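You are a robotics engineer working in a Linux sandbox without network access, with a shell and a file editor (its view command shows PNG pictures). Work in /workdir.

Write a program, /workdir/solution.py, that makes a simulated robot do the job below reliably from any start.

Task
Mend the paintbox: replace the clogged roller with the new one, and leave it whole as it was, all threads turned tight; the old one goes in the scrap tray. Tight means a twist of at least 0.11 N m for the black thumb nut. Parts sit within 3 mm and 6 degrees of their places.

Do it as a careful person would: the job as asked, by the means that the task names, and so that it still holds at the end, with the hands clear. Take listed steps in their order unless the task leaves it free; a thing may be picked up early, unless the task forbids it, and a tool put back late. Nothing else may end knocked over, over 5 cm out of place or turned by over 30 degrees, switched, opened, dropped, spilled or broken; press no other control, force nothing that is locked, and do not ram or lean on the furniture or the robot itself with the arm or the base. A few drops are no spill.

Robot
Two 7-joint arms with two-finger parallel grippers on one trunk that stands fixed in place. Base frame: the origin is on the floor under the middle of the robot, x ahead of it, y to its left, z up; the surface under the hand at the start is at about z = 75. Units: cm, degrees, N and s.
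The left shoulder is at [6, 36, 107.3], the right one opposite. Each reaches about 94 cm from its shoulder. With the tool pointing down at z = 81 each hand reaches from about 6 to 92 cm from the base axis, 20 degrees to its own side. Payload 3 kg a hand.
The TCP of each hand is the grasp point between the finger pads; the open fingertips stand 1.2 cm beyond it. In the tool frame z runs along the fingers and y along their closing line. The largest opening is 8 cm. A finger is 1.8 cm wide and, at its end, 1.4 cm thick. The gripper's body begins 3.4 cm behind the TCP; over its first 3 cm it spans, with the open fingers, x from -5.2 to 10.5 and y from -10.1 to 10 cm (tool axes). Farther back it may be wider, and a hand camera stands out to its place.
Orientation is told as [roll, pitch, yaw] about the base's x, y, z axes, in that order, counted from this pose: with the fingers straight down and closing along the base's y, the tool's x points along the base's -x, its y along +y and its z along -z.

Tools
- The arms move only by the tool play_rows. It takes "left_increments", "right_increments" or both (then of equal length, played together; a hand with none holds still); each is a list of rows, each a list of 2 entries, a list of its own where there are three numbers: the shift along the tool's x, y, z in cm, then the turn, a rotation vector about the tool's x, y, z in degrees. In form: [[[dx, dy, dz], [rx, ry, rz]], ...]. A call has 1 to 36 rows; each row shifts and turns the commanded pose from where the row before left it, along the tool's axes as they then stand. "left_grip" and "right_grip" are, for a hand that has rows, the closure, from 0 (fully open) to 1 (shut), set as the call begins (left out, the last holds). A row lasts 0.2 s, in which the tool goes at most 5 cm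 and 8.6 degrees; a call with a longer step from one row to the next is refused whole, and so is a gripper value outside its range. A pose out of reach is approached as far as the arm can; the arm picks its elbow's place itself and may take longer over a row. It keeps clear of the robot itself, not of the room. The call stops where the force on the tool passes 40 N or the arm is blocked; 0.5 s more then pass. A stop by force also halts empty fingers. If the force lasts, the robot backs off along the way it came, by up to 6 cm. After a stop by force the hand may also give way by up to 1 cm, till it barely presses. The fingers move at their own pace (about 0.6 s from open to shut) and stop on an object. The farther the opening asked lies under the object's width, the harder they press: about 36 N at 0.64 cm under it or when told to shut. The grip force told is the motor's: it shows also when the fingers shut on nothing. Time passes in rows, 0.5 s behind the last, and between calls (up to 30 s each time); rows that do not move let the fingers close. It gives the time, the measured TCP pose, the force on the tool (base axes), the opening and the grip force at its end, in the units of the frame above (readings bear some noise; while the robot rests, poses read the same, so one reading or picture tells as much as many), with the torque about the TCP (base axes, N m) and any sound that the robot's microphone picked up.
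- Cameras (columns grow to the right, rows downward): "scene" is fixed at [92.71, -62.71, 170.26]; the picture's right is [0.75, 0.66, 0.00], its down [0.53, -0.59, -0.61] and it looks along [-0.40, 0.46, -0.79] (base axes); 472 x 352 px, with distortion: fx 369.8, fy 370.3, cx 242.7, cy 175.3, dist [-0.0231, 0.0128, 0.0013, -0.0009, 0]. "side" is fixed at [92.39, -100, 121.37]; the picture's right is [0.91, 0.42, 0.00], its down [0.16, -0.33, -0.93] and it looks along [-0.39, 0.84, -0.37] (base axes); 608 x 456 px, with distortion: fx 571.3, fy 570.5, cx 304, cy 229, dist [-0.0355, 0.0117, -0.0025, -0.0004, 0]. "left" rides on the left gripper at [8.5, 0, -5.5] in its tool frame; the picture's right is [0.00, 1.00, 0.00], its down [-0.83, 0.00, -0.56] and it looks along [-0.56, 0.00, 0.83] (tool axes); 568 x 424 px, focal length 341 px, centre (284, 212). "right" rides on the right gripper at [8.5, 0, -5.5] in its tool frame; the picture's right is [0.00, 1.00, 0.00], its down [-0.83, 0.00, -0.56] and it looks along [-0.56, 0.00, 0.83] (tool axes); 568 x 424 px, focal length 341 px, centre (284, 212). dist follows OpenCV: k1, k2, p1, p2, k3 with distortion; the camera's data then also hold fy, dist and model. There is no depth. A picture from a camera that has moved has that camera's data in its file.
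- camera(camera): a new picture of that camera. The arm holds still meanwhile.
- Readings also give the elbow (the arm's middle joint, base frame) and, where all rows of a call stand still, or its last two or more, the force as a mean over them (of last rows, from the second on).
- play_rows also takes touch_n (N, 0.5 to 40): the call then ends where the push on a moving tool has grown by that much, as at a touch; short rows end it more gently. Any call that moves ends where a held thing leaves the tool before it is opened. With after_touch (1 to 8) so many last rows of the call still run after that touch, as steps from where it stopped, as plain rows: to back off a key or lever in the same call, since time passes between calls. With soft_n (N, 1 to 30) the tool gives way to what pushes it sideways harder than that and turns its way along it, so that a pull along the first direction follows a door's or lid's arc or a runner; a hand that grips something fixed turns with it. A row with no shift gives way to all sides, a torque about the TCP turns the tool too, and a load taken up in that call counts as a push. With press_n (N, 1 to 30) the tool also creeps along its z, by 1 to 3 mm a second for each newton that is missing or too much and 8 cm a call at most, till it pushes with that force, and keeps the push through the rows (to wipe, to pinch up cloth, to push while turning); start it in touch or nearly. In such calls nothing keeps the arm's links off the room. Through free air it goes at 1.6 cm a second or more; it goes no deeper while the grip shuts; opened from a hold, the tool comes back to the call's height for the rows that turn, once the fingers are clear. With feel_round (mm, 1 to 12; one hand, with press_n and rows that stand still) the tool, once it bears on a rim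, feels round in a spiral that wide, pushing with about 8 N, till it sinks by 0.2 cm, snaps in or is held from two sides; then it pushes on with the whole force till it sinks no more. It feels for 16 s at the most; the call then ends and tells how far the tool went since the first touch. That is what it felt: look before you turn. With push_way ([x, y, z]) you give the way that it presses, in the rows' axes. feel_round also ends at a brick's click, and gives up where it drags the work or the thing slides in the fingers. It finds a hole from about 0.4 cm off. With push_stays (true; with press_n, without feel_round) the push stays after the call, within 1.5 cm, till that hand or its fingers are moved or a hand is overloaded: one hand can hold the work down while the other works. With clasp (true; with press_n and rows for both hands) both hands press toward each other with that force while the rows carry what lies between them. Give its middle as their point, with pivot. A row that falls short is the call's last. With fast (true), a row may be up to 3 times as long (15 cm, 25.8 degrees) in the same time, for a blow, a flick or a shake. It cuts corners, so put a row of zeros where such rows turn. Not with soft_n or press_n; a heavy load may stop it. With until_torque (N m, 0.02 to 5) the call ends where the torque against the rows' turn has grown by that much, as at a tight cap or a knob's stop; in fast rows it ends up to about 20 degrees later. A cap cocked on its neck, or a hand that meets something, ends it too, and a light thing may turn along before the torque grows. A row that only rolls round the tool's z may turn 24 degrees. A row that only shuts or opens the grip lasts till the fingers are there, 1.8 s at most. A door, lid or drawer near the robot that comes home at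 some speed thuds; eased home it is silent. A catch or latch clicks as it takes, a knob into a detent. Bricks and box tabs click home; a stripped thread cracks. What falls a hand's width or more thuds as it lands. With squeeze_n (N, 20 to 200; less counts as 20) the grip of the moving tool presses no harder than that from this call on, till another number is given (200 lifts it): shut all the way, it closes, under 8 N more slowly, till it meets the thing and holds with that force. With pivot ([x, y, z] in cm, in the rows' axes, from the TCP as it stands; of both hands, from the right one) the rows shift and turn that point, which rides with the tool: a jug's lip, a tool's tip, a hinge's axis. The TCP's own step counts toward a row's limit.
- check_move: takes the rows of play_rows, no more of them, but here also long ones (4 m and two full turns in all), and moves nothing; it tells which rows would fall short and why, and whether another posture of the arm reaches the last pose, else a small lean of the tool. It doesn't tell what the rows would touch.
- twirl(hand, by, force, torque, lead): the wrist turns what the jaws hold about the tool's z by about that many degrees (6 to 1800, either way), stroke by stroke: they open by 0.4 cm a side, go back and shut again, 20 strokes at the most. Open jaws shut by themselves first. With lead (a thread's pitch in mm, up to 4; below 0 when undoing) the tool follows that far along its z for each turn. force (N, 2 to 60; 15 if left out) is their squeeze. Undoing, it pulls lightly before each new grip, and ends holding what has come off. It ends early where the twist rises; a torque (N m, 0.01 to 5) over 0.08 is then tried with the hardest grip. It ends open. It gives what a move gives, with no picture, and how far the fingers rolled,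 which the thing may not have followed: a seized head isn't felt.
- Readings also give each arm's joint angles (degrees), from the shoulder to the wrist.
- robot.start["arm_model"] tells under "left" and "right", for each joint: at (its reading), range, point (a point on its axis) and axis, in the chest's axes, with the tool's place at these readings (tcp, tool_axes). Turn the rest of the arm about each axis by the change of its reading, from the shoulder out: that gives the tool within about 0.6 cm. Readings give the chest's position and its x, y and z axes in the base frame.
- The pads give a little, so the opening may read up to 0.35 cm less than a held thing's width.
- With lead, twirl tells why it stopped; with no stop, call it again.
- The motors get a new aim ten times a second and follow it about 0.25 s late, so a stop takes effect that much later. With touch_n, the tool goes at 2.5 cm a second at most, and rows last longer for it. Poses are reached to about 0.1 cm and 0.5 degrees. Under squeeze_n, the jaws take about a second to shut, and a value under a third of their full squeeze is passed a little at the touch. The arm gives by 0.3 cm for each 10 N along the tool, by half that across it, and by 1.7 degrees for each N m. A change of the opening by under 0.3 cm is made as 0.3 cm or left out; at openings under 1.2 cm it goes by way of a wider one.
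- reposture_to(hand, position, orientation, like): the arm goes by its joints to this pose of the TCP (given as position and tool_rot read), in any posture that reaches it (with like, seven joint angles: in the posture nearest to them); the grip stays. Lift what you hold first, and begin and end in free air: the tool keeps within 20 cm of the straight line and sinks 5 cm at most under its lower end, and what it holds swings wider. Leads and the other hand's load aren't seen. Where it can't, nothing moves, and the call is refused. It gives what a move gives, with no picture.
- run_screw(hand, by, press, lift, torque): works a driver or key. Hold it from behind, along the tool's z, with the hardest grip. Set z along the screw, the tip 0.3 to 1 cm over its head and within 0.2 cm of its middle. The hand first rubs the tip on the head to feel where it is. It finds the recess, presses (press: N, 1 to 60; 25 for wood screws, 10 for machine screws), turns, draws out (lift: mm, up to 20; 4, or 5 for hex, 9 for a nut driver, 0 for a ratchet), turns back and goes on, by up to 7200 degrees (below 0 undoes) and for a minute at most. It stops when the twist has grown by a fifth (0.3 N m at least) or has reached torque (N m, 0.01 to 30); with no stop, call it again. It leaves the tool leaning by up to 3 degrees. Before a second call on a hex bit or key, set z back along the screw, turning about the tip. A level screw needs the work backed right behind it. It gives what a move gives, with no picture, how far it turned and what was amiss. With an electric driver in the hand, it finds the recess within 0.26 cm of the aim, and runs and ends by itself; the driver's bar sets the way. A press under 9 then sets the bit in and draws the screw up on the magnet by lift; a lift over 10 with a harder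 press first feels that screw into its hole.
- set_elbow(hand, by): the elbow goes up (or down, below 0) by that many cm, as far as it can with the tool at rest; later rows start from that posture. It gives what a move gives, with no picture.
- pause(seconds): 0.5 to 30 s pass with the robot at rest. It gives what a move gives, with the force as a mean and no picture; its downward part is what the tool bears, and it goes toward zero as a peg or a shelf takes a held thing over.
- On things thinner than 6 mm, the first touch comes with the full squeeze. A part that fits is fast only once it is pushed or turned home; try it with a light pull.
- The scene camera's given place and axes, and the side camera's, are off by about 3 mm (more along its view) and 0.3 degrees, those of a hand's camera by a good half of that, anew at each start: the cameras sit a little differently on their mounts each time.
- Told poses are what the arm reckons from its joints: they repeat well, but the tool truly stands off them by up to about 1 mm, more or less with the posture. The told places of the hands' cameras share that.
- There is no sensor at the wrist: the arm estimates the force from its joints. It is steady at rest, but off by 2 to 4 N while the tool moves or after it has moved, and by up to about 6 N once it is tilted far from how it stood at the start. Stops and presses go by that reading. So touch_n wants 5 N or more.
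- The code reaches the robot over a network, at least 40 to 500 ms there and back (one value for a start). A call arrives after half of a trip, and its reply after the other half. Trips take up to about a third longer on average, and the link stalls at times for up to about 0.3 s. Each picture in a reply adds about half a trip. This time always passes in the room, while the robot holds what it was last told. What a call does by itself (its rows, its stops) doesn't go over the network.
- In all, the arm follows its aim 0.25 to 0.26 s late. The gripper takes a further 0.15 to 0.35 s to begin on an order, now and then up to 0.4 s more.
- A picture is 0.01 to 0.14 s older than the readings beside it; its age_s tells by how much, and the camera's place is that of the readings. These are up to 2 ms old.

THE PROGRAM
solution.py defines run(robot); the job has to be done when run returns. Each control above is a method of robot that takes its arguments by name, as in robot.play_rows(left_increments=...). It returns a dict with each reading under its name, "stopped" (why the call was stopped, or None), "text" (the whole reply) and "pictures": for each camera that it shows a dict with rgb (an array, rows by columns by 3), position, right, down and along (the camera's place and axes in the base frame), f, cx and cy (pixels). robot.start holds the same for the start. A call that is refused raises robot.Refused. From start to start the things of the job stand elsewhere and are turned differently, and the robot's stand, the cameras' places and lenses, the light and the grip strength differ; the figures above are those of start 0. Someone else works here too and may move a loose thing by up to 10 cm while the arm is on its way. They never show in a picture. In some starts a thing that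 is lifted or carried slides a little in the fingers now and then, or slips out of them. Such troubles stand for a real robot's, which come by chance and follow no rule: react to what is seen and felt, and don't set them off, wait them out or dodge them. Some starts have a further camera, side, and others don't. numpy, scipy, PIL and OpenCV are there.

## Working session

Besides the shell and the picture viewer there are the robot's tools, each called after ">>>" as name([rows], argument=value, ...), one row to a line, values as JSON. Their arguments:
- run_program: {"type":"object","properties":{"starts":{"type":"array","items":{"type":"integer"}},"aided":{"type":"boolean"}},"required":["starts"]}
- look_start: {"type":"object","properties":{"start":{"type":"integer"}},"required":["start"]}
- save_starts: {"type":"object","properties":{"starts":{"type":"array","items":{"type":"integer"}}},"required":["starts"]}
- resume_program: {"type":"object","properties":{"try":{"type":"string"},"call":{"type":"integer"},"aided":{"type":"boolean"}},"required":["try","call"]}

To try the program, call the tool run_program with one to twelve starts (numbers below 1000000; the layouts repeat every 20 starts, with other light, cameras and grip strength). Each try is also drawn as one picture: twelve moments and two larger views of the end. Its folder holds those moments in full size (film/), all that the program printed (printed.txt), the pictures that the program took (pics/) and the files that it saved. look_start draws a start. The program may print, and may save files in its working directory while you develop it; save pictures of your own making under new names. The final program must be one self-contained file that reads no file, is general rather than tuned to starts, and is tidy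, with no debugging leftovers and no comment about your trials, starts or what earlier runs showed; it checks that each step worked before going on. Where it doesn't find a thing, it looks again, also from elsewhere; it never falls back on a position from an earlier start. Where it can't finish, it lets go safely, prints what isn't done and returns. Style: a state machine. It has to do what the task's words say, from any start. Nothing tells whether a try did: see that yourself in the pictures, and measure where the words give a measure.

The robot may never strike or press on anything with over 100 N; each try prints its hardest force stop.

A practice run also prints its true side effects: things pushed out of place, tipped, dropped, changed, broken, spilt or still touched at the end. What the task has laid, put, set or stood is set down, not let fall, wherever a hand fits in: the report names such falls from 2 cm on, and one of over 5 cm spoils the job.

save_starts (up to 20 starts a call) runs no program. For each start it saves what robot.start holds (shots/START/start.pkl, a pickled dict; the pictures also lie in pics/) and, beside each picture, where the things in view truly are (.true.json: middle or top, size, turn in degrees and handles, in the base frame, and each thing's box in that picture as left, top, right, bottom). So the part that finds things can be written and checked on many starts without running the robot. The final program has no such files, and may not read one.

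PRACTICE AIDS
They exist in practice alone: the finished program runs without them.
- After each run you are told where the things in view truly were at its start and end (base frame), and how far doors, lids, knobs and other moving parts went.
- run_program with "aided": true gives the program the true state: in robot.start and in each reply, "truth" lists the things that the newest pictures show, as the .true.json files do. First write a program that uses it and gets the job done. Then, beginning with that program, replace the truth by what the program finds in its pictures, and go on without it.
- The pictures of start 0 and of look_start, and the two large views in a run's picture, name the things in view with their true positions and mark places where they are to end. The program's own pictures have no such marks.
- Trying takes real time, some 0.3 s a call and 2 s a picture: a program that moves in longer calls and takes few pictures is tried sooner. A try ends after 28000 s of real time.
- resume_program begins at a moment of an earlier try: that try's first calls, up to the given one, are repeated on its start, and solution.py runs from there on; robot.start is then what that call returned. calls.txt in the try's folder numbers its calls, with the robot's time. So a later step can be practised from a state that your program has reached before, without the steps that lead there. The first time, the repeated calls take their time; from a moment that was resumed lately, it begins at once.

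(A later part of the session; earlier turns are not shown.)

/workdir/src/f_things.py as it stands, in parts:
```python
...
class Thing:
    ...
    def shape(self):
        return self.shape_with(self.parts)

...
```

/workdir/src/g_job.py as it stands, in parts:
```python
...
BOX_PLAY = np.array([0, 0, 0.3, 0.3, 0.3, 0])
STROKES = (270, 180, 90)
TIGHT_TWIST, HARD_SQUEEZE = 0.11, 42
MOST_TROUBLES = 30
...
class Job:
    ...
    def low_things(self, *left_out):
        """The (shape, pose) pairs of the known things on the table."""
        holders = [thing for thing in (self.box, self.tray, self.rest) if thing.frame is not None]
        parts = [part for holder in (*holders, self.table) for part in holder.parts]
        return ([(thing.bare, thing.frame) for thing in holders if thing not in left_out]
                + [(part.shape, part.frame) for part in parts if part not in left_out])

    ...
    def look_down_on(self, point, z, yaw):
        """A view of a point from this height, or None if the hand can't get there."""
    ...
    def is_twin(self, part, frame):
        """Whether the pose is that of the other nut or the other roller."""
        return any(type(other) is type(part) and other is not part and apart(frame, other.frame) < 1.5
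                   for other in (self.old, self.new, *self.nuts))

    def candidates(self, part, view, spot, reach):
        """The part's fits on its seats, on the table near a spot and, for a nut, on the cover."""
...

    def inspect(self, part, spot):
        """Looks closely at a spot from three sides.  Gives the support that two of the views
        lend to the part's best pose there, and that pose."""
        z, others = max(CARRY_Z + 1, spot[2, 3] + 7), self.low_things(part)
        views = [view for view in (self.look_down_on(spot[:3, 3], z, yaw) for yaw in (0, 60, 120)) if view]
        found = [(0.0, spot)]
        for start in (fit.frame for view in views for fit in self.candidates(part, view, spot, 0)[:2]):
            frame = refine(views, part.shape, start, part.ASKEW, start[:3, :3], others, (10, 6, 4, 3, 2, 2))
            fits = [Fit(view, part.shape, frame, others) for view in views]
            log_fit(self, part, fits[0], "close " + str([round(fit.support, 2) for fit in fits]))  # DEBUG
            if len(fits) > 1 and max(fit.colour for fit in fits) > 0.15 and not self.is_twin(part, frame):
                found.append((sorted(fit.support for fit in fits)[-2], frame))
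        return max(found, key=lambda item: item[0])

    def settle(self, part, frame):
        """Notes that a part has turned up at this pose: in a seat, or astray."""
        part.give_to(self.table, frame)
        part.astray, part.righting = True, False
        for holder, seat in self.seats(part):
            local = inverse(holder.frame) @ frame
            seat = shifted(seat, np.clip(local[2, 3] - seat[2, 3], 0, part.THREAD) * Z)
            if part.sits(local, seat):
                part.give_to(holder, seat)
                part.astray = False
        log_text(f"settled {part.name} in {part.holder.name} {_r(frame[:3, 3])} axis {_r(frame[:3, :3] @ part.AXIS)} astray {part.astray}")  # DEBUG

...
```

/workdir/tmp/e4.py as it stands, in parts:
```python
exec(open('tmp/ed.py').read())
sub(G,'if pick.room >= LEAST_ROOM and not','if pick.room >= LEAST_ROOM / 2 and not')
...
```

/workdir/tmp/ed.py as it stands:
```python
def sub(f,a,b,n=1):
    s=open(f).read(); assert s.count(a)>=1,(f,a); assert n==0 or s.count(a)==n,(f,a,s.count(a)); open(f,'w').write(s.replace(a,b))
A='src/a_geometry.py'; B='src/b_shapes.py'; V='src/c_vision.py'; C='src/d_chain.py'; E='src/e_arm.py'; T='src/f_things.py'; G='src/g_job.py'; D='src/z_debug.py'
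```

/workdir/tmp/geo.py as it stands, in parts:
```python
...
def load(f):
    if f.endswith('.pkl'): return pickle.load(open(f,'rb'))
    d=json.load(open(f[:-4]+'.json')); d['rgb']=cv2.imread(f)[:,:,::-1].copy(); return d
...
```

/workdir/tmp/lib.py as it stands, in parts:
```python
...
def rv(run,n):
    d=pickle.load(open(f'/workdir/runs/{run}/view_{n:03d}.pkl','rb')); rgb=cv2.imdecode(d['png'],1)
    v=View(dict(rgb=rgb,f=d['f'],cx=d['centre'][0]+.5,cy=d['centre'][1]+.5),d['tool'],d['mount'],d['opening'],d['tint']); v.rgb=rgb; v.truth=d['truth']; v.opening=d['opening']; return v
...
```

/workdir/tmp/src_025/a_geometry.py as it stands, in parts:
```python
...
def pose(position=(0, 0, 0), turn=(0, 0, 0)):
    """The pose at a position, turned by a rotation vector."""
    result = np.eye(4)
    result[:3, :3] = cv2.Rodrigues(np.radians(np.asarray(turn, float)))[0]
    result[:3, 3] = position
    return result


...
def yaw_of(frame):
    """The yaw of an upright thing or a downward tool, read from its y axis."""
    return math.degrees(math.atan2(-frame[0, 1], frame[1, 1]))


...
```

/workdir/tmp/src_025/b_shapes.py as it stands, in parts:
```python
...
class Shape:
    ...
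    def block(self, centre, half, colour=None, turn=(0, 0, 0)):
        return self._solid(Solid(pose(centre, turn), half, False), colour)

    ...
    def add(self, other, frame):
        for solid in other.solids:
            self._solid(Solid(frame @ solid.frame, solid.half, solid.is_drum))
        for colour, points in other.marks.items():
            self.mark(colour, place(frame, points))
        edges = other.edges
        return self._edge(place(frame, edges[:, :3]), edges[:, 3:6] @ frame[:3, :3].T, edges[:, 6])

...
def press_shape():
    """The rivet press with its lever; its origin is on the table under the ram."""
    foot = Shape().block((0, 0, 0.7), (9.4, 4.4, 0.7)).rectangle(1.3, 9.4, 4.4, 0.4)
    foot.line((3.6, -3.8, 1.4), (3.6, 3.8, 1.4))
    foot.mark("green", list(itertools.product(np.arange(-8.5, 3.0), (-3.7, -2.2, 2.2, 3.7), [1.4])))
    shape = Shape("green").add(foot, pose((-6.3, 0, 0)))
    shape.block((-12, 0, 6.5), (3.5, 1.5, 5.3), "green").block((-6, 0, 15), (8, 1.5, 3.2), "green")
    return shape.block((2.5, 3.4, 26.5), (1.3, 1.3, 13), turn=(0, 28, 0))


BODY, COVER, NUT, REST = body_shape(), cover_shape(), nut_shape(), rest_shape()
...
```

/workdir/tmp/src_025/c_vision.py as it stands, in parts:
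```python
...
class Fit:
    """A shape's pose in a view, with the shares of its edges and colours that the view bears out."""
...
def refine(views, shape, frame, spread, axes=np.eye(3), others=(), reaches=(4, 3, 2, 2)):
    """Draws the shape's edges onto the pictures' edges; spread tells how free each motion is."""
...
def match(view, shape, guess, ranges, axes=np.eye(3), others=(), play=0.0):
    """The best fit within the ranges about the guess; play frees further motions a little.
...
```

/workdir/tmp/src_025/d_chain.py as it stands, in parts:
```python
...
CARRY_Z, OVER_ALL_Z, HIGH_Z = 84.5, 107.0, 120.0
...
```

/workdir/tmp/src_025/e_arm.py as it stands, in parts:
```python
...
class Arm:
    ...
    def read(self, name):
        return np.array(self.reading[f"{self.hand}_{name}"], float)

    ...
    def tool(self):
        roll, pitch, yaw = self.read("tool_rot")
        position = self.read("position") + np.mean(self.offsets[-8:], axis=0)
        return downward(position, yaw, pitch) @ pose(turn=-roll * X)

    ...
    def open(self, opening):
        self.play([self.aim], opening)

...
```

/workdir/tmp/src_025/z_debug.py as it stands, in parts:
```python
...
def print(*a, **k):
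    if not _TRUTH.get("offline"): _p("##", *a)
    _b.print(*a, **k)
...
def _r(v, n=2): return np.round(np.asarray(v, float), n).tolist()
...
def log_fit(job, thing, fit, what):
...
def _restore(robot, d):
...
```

View /workdir/tmp/a.png

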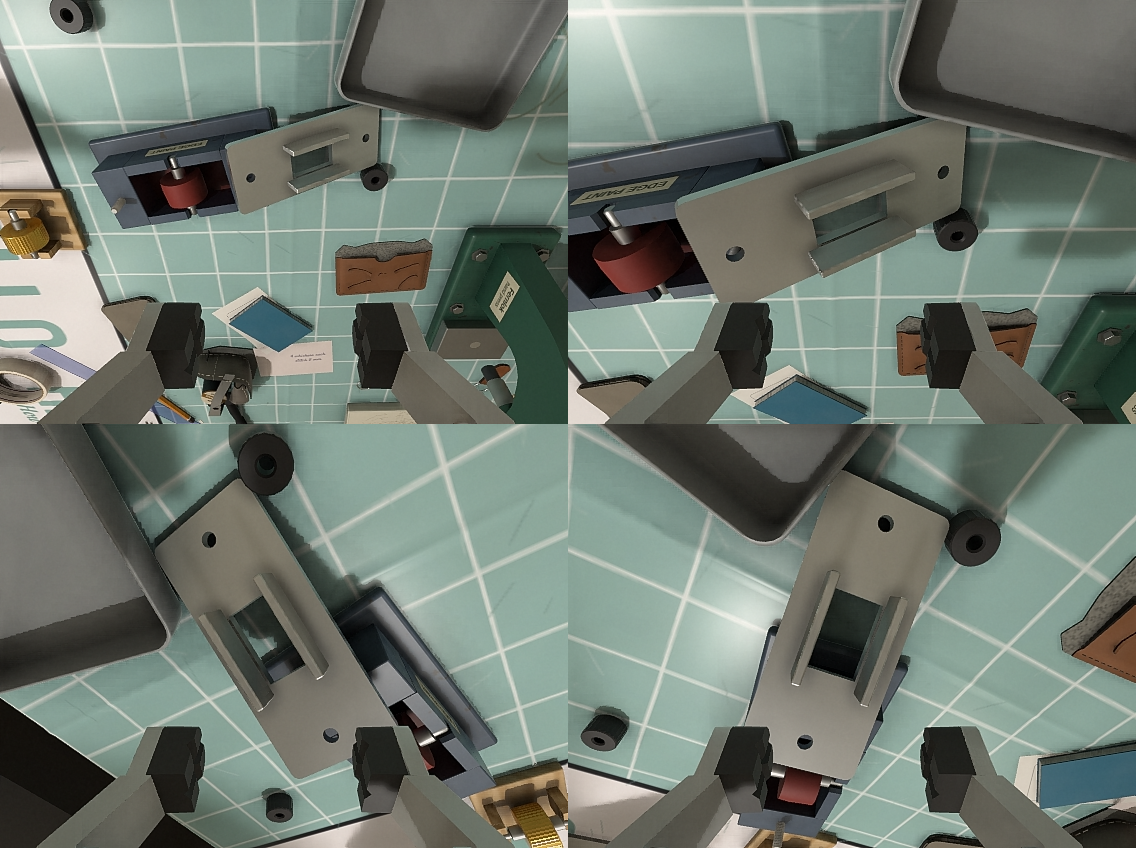

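```bash
cd /workdir && n=$(grep -n "passed its limit" runs/028_start102/log.txt | head -1 | cut -d: -f1); sed -n "$((n-4)),$((n+1))p" runs/028_start102/log.txt | cut -c1-130; cat > tmp/x.py <<'EOF'
exec(open('tmp/lib.py').read())
import re
L=open('runs/028_start102/log.txt').read().split('\n'); i=[k for k,l in enumerate(L) if 'passed its limit' in l][0]
n=max(int(m.group(1)) for l in L[:i] for m in [re.match(r'\s*v(\d+)',l)] if m)
for k in range(n-3,n+5):
    v=rv('028_start102',k); print(k,_r(v.tool[:3,3],1),round(yaw_of(v.tool)))
EOF
python3 tmp/x.py; ls runs/028_start102/film | head -20
```

```text
    v80 close [0.1, 0.41, 0.27] cover [77.49, 9.31, 77.36] yaw -44.1 s0.10 c0.63 v0.72 m0.08 axis [0.67, -0.65, -0.35] T[44.4, 14.
    v80 close [0.26, 0.28, 0.26] cover [74.48, 15.54, 74.97] yaw 92.7 s0.26 c0.47 v1.00 m0.18 axis [-0.04, 0.99, -0.09] T[44.4, 14
    v80 close [0.16, 0.05, 0.38] cover [67.86, 11.42, 77.29] yaw -126.5 s0.16 c0.59 v0.86 m0.13 axis [-0.55, -0.76, -0.34] T[44.4,
    v80 close [0.24, 0.28, 0.32] cover [69.99, 12.37, 75.1] yaw 43.6 s0.24 c0.35 v0.95 m0.14 axis [0.72, 0.69, -0.02] T[44.4, 14.5
    !! 1416.4 stopped in row 24 (left hand): the force on the tool passed its limit at 42 N (the readings are from after the stop)
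## Trouble in state search: stopped in row 24 (left hand): the force on the tool passed its limit at 42 N (the readings are from a
77 [51.5, 37.8, 97.3] 0
78 [72.2, 16.4, 85.4] 0
79 [72.8, 16.7, 85.5] -120
80 [72.4, 16.8, 85.6] -60
81 [41.4, 11.8, 97.0] 0
82 [44.3, 14.1, 85.5] 0
83 [44.8, 14.3, 85.5] -120
84 [44.5, 14.3, 85.5] -60
00_0s.png
01_59s.png
02_108s.png
03_160s.png
04_229s.png
05_320s.png
06_502s.png
07_724s.png
08_921s.png
09_1101s.png
10_1416s.png
11_1637s.png
```

View /workdir/start0/pics/000_scene.png

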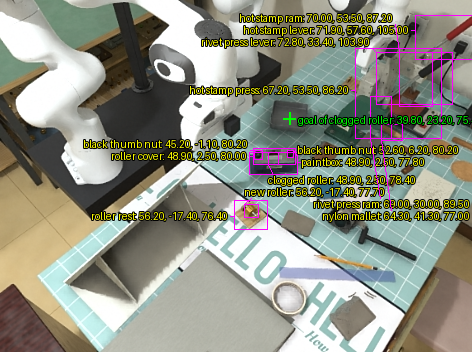

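```bash
cd /workdir && cat > tmp/x.py <<'EOF'
exec(open('tmp/lib.py').read())
import json
for s in (0,3,7):
    t={x['name']:x for f in glob.glob(f'shots/{s}/pics/*.true.json') for x in (lambda j: j if isinstance(j,list) else j.get('things',[]))(json.load(open(f)))}
    print({k:(v.get('centre'),v.get('size'),v.get('yaw')) for k,v in t.items() if 'hot stamp' in k or k=='rivet press ram'})
class R: pass
d=json.load(open('runs/026_start102/state_0376_choose.json')); r=R(); r.start=d['start']; J=_restore(r,d)
part=J.cover; views=[rv('028_start102',n) for n in (6,7,8)]; others=J.low_things(part)
spot=pose((44.59,14.01,77.3))
def sup(f): return [round(Fit(v,part.shape,f,others).support,2) for v in views]
for v in views:
    t=time.time(); c=J.candidates(part,v,spot,0)[:2]; print('cand %.1fs'%(time.time()-t))
    for fit in c:
        t=time.time(); f=fit.frame; ax=f[:3,:3]
        a=refine(views,part.shape,f,part.ASKEW,ax,others,(10,6,4,3,2,2))
        b=refine([v],part.shape,f,part.ASKEW,ax,others,(10,10,6,6,4,3)); b=refine(views,part.shape,b,part.ASKEW,ax,others,(10,6,4,3,2,2))
        e=refine(views,part.shape,f,part.ASKEW,ax,others,(24,24,16,16,10,10,6,4,3,2,2))
        print(sup(a),sup(b),sup(e),_r(e[:3,3]),round(math.degrees(math.acos(e[2,2]))),'%.1fs'%(time.time()-t))
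EOF
python3 tmp/x.py
```

```text
{'rivet press ram': ([69.0, 30.0, 89.5], None, None), 'hot stamp lever': ([71.9, 57.6, 105.0], None, None), 'hot stamp ram': ([70.0, 53.5, 87.2], None, None), 'hot stamp press': ([67.2, 53.5, 86.2], [15.0, 28.5, 22.5], 90.0)}
{'rivet press ram': ([69.0, 25.0, 89.5], None, None)}
{'rivet press ram': ([84.0, 30.0, 89.5], None, None), 'hot stamp press': ([82.2, 53.5, 86.2], [15.0, 28.5, 22.5], 90.0)}
cand 6.8s
[0.31, 0.35, 0.42] [0.96, 0.96, 0.9] [0.95, 0.97, 0.89] [44.28, 13.93, 78.03] 28 0.4s
[0.37, 0.35, 0.39] [0.34, 0.26, 0.26] [0.36, 0.38, 0.5] [45.23, 13.75, 75.28] 2 0.4s
cand 6.9s
[0.4, 0.64, 0.5] [0.95, 0.97, 0.89] [0.95, 0.97, 0.89] [44.28, 13.93, 78.03] 28 0.4s
[0.29, 0.42, 0.26] [0.32, 0.45, 0.33] [0.39, 0.41, 0.39] [44.13, 13.44, 76.02] 5 0.4s
cand 6.9s
[0.41, 0.66, 0.61] [0.96, 0.97, 0.89] [0.95, 0.97, 0.89] [44.28, 13.93, 78.03] 28 0.4s
[0.28, 0.44, 0.56] [0.36, 0.43, 0.59] [0.34, 0.46, 0.5] [44.25, 13.46, 75.99] 6 0.4s
```

```bash
cd /workdir && cat > tmp/e5.py <<'EOF'
exec(open('tmp/ed.py').read())
s=open(G).read()
a=s.index('    def inspect(self'); b=s.index('    def settle(self')
s=s[:a]+'''    def inspect(self, part, spot):
        """Looks closely at a spot from three sides.  Gives the mean support for the part's best
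        pose there, which two views must show, and that pose."""
        z, others = max(CARRY_Z + 1, spot[2, 3] + 7), self.low_things(part)
        views = [view for view in (self.look_down_on(spot[:3, 3], z, yaw) for yaw in (0, 60, 120)) if view]
        found = [(0.0, spot)]
        for view in views:
            for frame in (fit.frame for fit in self.candidates(part, view, spot, 0)[:2]):
                for group in ([view], views):
                    frame = refine(group, part.shape, frame, part.ASKEW, frame[:3, :3], others, FAR_REACHES)
                fits = [fit for fit in (Fit(each, part.shape, frame, others) for each in views) if fit.shown]
                if fits: log_fit(self, part, fits[0], "close " + str([round(fit.support, 2) for fit in fits]))  # DEBUG
                if len(fits) > 1 and max(fit.colour for fit in fits) > 0.15 and not self.is_twin(part, frame):
                    found.append((np.mean([fit.support for fit in fits]), frame))
        return max(found, key=lambda item: item[0])

'''+s[b:]
open(G,'w').write(s)
sub(G,'STROKES = (270, 180, 90)\n','FAR_REACHES = (10, 10, 6, 6, 4, 3, 2, 2)\nSTROKES = (270, 180, 90)\n')
sub(B,'''    """The rivet press with its lever; its origin is on the table under the ram."""''','''    """The rivet press and the hot stamp beside it, with their levers; the origin is on the table
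    under the press's ram."""''')
sub(B,'''    return shape.block((2.5, 3.4, 26.5), (1.3, 1.3, 13), turn=(0, 28, 0))
''','''    shape.block((2.5, 3.4, 26.5), (1.3, 1.3, 13), turn=(0, 28, 0))
    return shape.block((-1.8, 23.5, 11.3), (14.3, 7.5, 11.3)).block((2.9, 27.6, 30), (2, 2, 13), turn=(0, 28, 0))
''')
EOF
python3 tmp/e5.py; cat > tmp/x.py <<'EOF'
exec(open('tmp/lib.py').read())
import re
def _p(*a): pass
class R: pass
for name in ('025_start47','026_start100','026_start101','026_start108','026_start111'):
    run='runs/'+name; L=open(run+'/log.txt').read().split('\n'); seen=set(); t=0
    for l in L:
        m=re.match(r'(\d+) [A-Z]',l)
        if m: t=int(m.group(1))
        m=re.match(r'\s*v(\d+) close \[(.*?)\] (.*?) \[(.*?)\]',l)
        if not m or m.group(1) in seen: continue
        seen.add(m.group(1)); n=int(m.group(1)); k=len(m.group(2).split(','))
        old=max((sorted(eval(x.split('close ')[1].split(']')[0]+']'))[-2] for x in L if x.startswith(f'    v{n} close')))
        f=max(p for p in glob.glob(run+'/state_*') if int(p.split('_')[2])<=t)
        d=json.load(open(f)); r=R(); r.start=d['start']; J=_restore(r,d)
        part={p.name:p for p in (J.old,J.new,J.cover,*J.nuts)}[m.group(3)]
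        vs=[rv(name,j) for j in range(n-k+1,n+1)]+[None]*3; it=iter(vs); J.look_down_on=lambda *a: next(it)
        s,fr=J.inspect(part,pose(eval(m.group(4))))
        print(name,n,part.name,'old %.2f new %.2f'%(old,s),_r(fr[:3,3]),_r(fr[:3,:3]@part.AXIS),flush=True)
EOF
timeout 300 python3 tmp/x.py; timeout 270 python3 tmp/p2.py | cut -c1-110
```

```text
025_start47 74 second nut old 0.49 new 0.66 [63.26, 8.26, 74.41] [-0.03, 0.97, -0.23]
025_start47 77 second nut old 0.99 new 0.95 [40.49, -4.06, 75.68] [-0.01, -0.05, 1.0]
025_start47 92 second nut old 0.99 new 0.98 [48.11, 6.48, 75.72] [0.02, -0.05, 1.0]
026_start100 48 first nut old 0.95 new 0.95 [45.07, -1.25, 80.8] [0.0, -0.04, 1.0]
026_start101 27 second nut old 0.98 new 0.95 [49.95, 17.51, 75.66] [0.01, -0.04, 1.0]
026_start101 53 first nut old 0.94 new 0.95 [45.93, 14.15, 75.63] [0.01, -0.05, 1.0]
026_start101 67 cover old 0.97 new 0.96 [44.41, 5.21, 74.94] [0.02, 1.0, -0.0]
026_start108 26 second nut old 0.92 new 0.95 [51.03, -5.87, 75.7] [0.0, -0.03, 1.0]
026_start108 127 second nut old 0.96 new 0.97 [45.04, -7.32, 75.7] [-0.01, -0.04, 1.0]
026_start111 111 second nut old 0.95 new 0.95 [54.9, -6.17, 75.72] [0.0, -0.04, 1.0]
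0 - P L0:2.7/270 L10:2.9/180 L0:5.8/0 L10:2.5/0 L0:5.4/0 L0:5.9/0 L10:2.6/270 L0:2.7/270
1 - P L10:2.7/270 L0:3.2/270 L20:2.6/0 (4s) L10:2.5/0 L0:2.5/0 L20:2.5/0 L0:3.2/270 L10:2.6/270
2 L P L0:3.6/270 L0:4.9/270 L0:3.7/0 R0:5.4/0 (5s) R10:3.9/0 R0:4.7/0 R0:2.7/270 L0:2.9/270
3 L P L0:2.7/270 L0:2.5/270 L10:2.4/0 L0:3.7/0 L0:5.3/0 L10:2.4/0 L0:2.5/270 L0:2.7/270
4 L P L0:5.6/270 L0:5.3/270 L0:2.9/0 L0:4.7/0 R0:4.4/0 R10:3.6/0 R0:4.2/270 R0:6.1/270
5 - P L0:2.9/270 L0:2.8/270 L10:2.5/0 L0:3.9/0 L0:5.3/0 L10:2.6/0 L0:2.8/270 L0:2.9/270
6 - P L0:2.5/270 L0:4.4/270 L0:3.9/0 L0:3.4/0 L0:5.4/0 L0:6.2/0 L0:4.0/270 L10:2.7/270
7 L P L0:3.7/270 L0:4.4/270 L0:7.2/0 L0:5.0/0 L0:4.4/0 L0:3.2/0 L0:4.4/270 L0:3.2/270
8 L P L0:4.9/270 R0:4.0/270 R0:3.7/0 R0:5.4/0 R0:2.6/0 R0:3.7/0 R0:4.0/270 R0:4.6/270
9 - P L0:3.6/270 L0:2.5/270 L0:2.9/0 L10:2.5/0 L0:5.3/0 L0:2.9/0 L0:2.5/270 L0:3.6/270
10 L P L0:5.7/270 R0:3.1/270 R0:3.8/0 R0:5.3/0 R0:3.0/0 R0:3.9/0 R0:2.9/270 R0:3.6/270
11 L P L0:4.2/270 L-10:2.3/180 L0:6.4/0 L0:4.7/0 R0:5.4/0 R0:6.5/0 L-10:2.3/180 L0:4.0/270
12 - P L10:3.0/180 L0:3.6/270 L10:2.5/0 R0:4.0/0 (4s) R0:5.4/0 L10:2.4/0 L0:3.6/270 L10:2.9/180
13 L P L0:3.5/270 L0:3.7/270 L0:4.1/0 L0:5.0/0 L0:2.7/0 L0:5.0/0 L0:3.7/270 L0:3.6/270
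14 L P L0:4.1/270 L0:3.4/270 L0:2.9/0 L0:2.5/0 L0:4.4/0 L0:2.9/0 L0:3.3/270 L0:4.1/270
15 L P L0:3.8/270 L0:3.1/270 L10:2.5/0 L10:2.5/0 L0:2.6/0 L10:2.5/0 L0:2.7/270 L0:3.8/270
16 - P L10:2.6/180 L0:4.6/270 L0:2.7/0 L0:4.1/0 L0:4.2/0 L0:2.7/0 L0:4.7/270 L20:2.9/180
17 - P R0:2.8/270 L0:4.4/270 L10:2.4/0 L0:2.5/0 L0:5.3/0 L10:2.5/0 L0:4.3/270 L10:2.5/270
18 L P L0:3.6/270 L0:3.1/270 L0:4.0/0 L10:2.5/0 L0:5.1/0 L0:4.0/0 L0:3.1/270 L0:3.6/270
19 - P L0:4.2/270 L0:5.0/270 L0:8.0/0 L10:2.8/0 L0:5.3/0 L0:3.4/0 L0:4.9/270 L0:3.8/270
```

```bash
cd /workdir; ls; wc -l src/*; cat build.py; ls runs | tail -20
```

```text
build.py
dev
pics
runs
shots
solution.py
src
start0
tmp
   89 src/a_geometry.py
  224 src/b_shapes.py
  265 src/c_vision.py
  172 src/d_chain.py
  151 src/e_arm.py
  168 src/f_things.py
  711 src/g_job.py
   92 src/z_debug.py
 1872 total
import glob, sys
final = 'final' in sys.argv
text = ''
for f in sorted(glob.glob('/workdir/src/[a-z]_*.py')):
    if final and 'z_debug' in f: continue
    text += open(f).read()
if final: text = ''.join(l for l in text.splitlines(True) if not l.rstrip().endswith('# DEBUG'))
for a in sys.argv[1:]:
    if a.endswith('.json'): text += '\nimport json\n_STATE = json.loads(%r)\n' % open(a).read()
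    if a.endswith('.py'): text += open(a).read()
compile(text, 'solution.py', 'exec')
open('/workdir/solution.py', 'w').write(text)
print(len(text.splitlines()), 'lines; longest', max(map(len, text.splitlines())))
020_start46
021_start46
022_start40
023_start40
023_start43
023_start47
024_start47
025_start47
026_start100
026_start101
026_start102
026_start103
026_start104
026_start105
026_start108
026_start110
026_start111
026_start112
027_start104
028_start102
```

```bash
cd /workdir; cat src/f_things.py
```

```text
# ---------------------------------------------------------------- the things of the job

def held(depth, yaw, pitch=0.0):
    """A part's pose in the tool's frame, with the part's origin so far beyond the TCP."""
    return pose(depth * Z) @ inverse(downward((0, 0, 0), yaw, pitch))


def spins(step):
    return [pose(turn=angle * Z) for angle in range(0, 360, step)]


class Thing:
    """Something that stands on the table and may hold parts.  It has no frame until it is found."""

    def __init__(self, name, bare, yaw=0, yaw_range=0):
        self.name, self.bare, self.yaw, self.yaw_range = name, bare, yaw, yaw_range
        self.frame, self.parts = None, []

    def shape_with(self, parts):
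        shape = Shape(self.bare.key or next((part.shape.key for part in parts), "wood"))
        shape.add(self.bare, np.eye(4))
        for part in parts:
            shape.add(part.shape, part.local)
        return shape

    @property
    def shape(self):
        return self.shape_with(self.parts)

    @property
    def levelled(self):
        return upright((*self.frame[:2, 3], TABLE), yaw_of(self.frame))


class Part:
    """A part of the paintbox.  Its local pose is told in the frame of what holds it.  A part is
    astray where it has come to lie by mishap, until it is put down upright; it is righting while
    that takes more than one move.

    WIDTHS and OPENING are the fingers' when shut on it and when round it, HOVER is the height
    from which it is lowered, and REACH how far its ends lie out from a round part's.  LYING holds
    its poses on a level top, each with the yaws that differ; ASKEW is how far off it may rest on
    its seat, and yaw_play how far it may be turned in it."""
    SQUEEZE, REACH, THREAD = 30, 0.0, 0.0

    def __init__(self, name, shape, home):
        self.name, self.shape, self.home = name, shape, home
        self.holder, self.local, self.astray, self.righting = None, home, False, False

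    @property
    def frame(self):
        return self.holder.frame @ self.local

    @frame.setter
    def frame(self, frame):
        self.local = inverse(self.holder.frame) @ frame

    def give_to(self, holder, local):
        if self.holder:
            self.holder.parts.remove(self)
        holder.parts.append(self)
        self.holder, self.local = holder, local

    def sits(self, local, seat):
        off = inverse(seat) @ local
        return np.linalg.norm(off[:3, 3]) < 0.3 and abs(self.AXIS @ off[:3, :3] @ self.AXIS) > 0.99

    def alike(self):
        """The local poses that differ from the part's own only by its symmetry."""
        return [self.local]

    def lying(self, grip, released=False):
        """The pose in which the part is put on a level top from this grip, or then comes to lie."""
        return self.LYING[0][0]


class Nut(Part):
    """A thumb nut.  Its faces look alike, but it threads on from one of them only.  Where it
    is upside down, it is righted by way of its side."""
    WIDTHS, OPENING, SQUEEZE, HOVER = [2.15, 1.35], 2.75, 20, 2.0
    LYING = [(pose(NUT_HALF * Z), 0), (pose(NUT_RADIUS * Z, -90 * Y), 90)]
    AXIS, ASKEW = Z, np.array([0.5, 0.5, 0.9, 20, 20, 0])
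    THREAD, PITCH, SEATED = 0.6, 0.1, 0.22
    GRIP = held(0.75, 0)
    tight = True

    @property
    def tilt(self):
        """0 where the nut lies on its face, 90 on its side and 180 upside down."""
        return 90 * round(1 - self.frame[2, 2])

    @property
    def yaw_play(self):
        return 20 if self.tilt == 90 else 0

    def grips(self):
        """By its rim; one that has fallen on its side also by its faces."""
        by_faces = [held(depth, 90) @ pose(turn=-90 * Y) for depth in (0.6, 1.3)]
        return {0: [self.GRIP] + [held(0.9, 0, 20), held(1.0, 0, 35)] * self.astray,
                90: [held(0.6, 0, 75), held(0.6, 0, 90)] + by_faces * (not self.righting),
                180: [held(0.95, 0, 158)]}[self.tilt]

    def alike(self):
        turns = spins(30) if self.tilt != 90 else [pose()] + [pose(turn=180 * X)] * (not self.righting)
        return [self.local @ turn for turn in turns]

    def lying(self, grip, released=False):
        """A nut that was taken aslant by its rim is put down so steeply that it tips over: from
        its side onto its face, or from upside down onto its side."""
        pitch = math.degrees(math.acos(np.clip(-grip[2, 2], -1, 1)))
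        aslant = pitch < 170 and abs(grip[1, 2]) < 0.5
        tilt = math.radians(max(0, pitch - aslant * (45 if pitch > 120 else 38)))
        if released:
            tilt = math.pi / 2 * round(1 - math.cos(tilt))
        height = NUT_RADIUS * math.sin(tilt) + NUT_HALF * abs(math.cos(tilt))
        return pose(height * Z, -math.degrees(tilt) * Y)


class Cover(Part):
    WIDTHS, OPENING, HOVER, REACH = [3.35], 4.6, 2.3, 4.0
    LYING = [(pose(), 90), (pose(2.3 * Z, 20 * Y), 180)]
    AXIS, ASKEW, yaw_play = X, np.array([4, 3, 1.6, 12, 12, 90]), 6

    def grips(self):
        """By its fences; higher up on them where the hand may have to clear the box."""
        return [held(depth, yaw) for depth in (1.95, 2.6)[:1 + self.astray] for yaw in (0, 180)]


class Roller(Part):
    WIDTHS, OPENING, HOVER = [3.15, 2.0], 4.0, 3.0
    LYING = [(pose(DRUM_RADIUS * Z), 90), (pose(1.88 * Z, 37 * X), 180)]
    AXIS, ASKEW, yaw_play = Y, np.array([2.5, 1.2, 0.9, 20, 0, 45]), 10

    def grips(self):
        """Across its drum; one that is astray also aslant, or by the drum's faces."""
        across = [held(0.4, yaw, pitch) for pitch in (0, 20, 35) for yaw in (-90, 90)]
        return across + [held(1.85, yaw) for yaw in (0, 180)] if self.astray else across[:2]


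class BareMat:
    """Which points of the table are bare mat, as a view shows it."""
    CELL, CORNER, CELLS = 0.5, np.array([15.0, -45.0]), (120, 200)

    def __init__(self, view, things):
        mat = cv2.morphologyEx(view.colours["mat"], cv2.MORPH_CLOSE, np.ones((7, 7)))
        level = self.CORNER + self.CELL * np.dstack(np.indices(self.CELLS))
        self.points = np.dstack([level, np.full(self.CELLS, TABLE)])
        self.bare = sample(mat, view.project(self.points)) > 0.4
        for shape, frame in things:
            self.occupy(shape, frame)

    def occupy(self, shape, frame):
        self.bare &= shape.distance(place(inverse(frame), self.points + 0.4 * Z)) > 0.5

    def frames_for(self, part, grip, box, shoulder):
        """Spot by spot, the poses in which the part can be put on bare mat, handy to the box."""
        clearance = self.CELL * cv2.distanceTransform(
            np.pad(self.bare, 1).astype(np.uint8), cv2.DIST_L2, 5)[1:-1, 1:-1]
        spots = self.points[::5, ::5][clearance[::5, ::5] > 4.5]
        from_box, from_shoulder = (np.linalg.norm((spots - point)[:, :2], axis=1) for point in (box, shoulder))
        costs = np.abs(from_box - 17) + 0.3 * np.abs(from_shoulder - 45)
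        for spot in spots[np.argsort(costs)[:60]]:
            frames = [pose(spot) @ spin @ part.lying(grip) for spin in spins(45)]
            ends = [place(frame, [part.REACH * X, -part.REACH * X])[:, :2] for frame in frames]
            clear = sample(clearance, ((np.array(ends) - self.CORNER) / self.CELL)[..., ::-1])
            yield [frame for frame, gaps in zip(frames, clear) if gaps.min() > 4.3]
```

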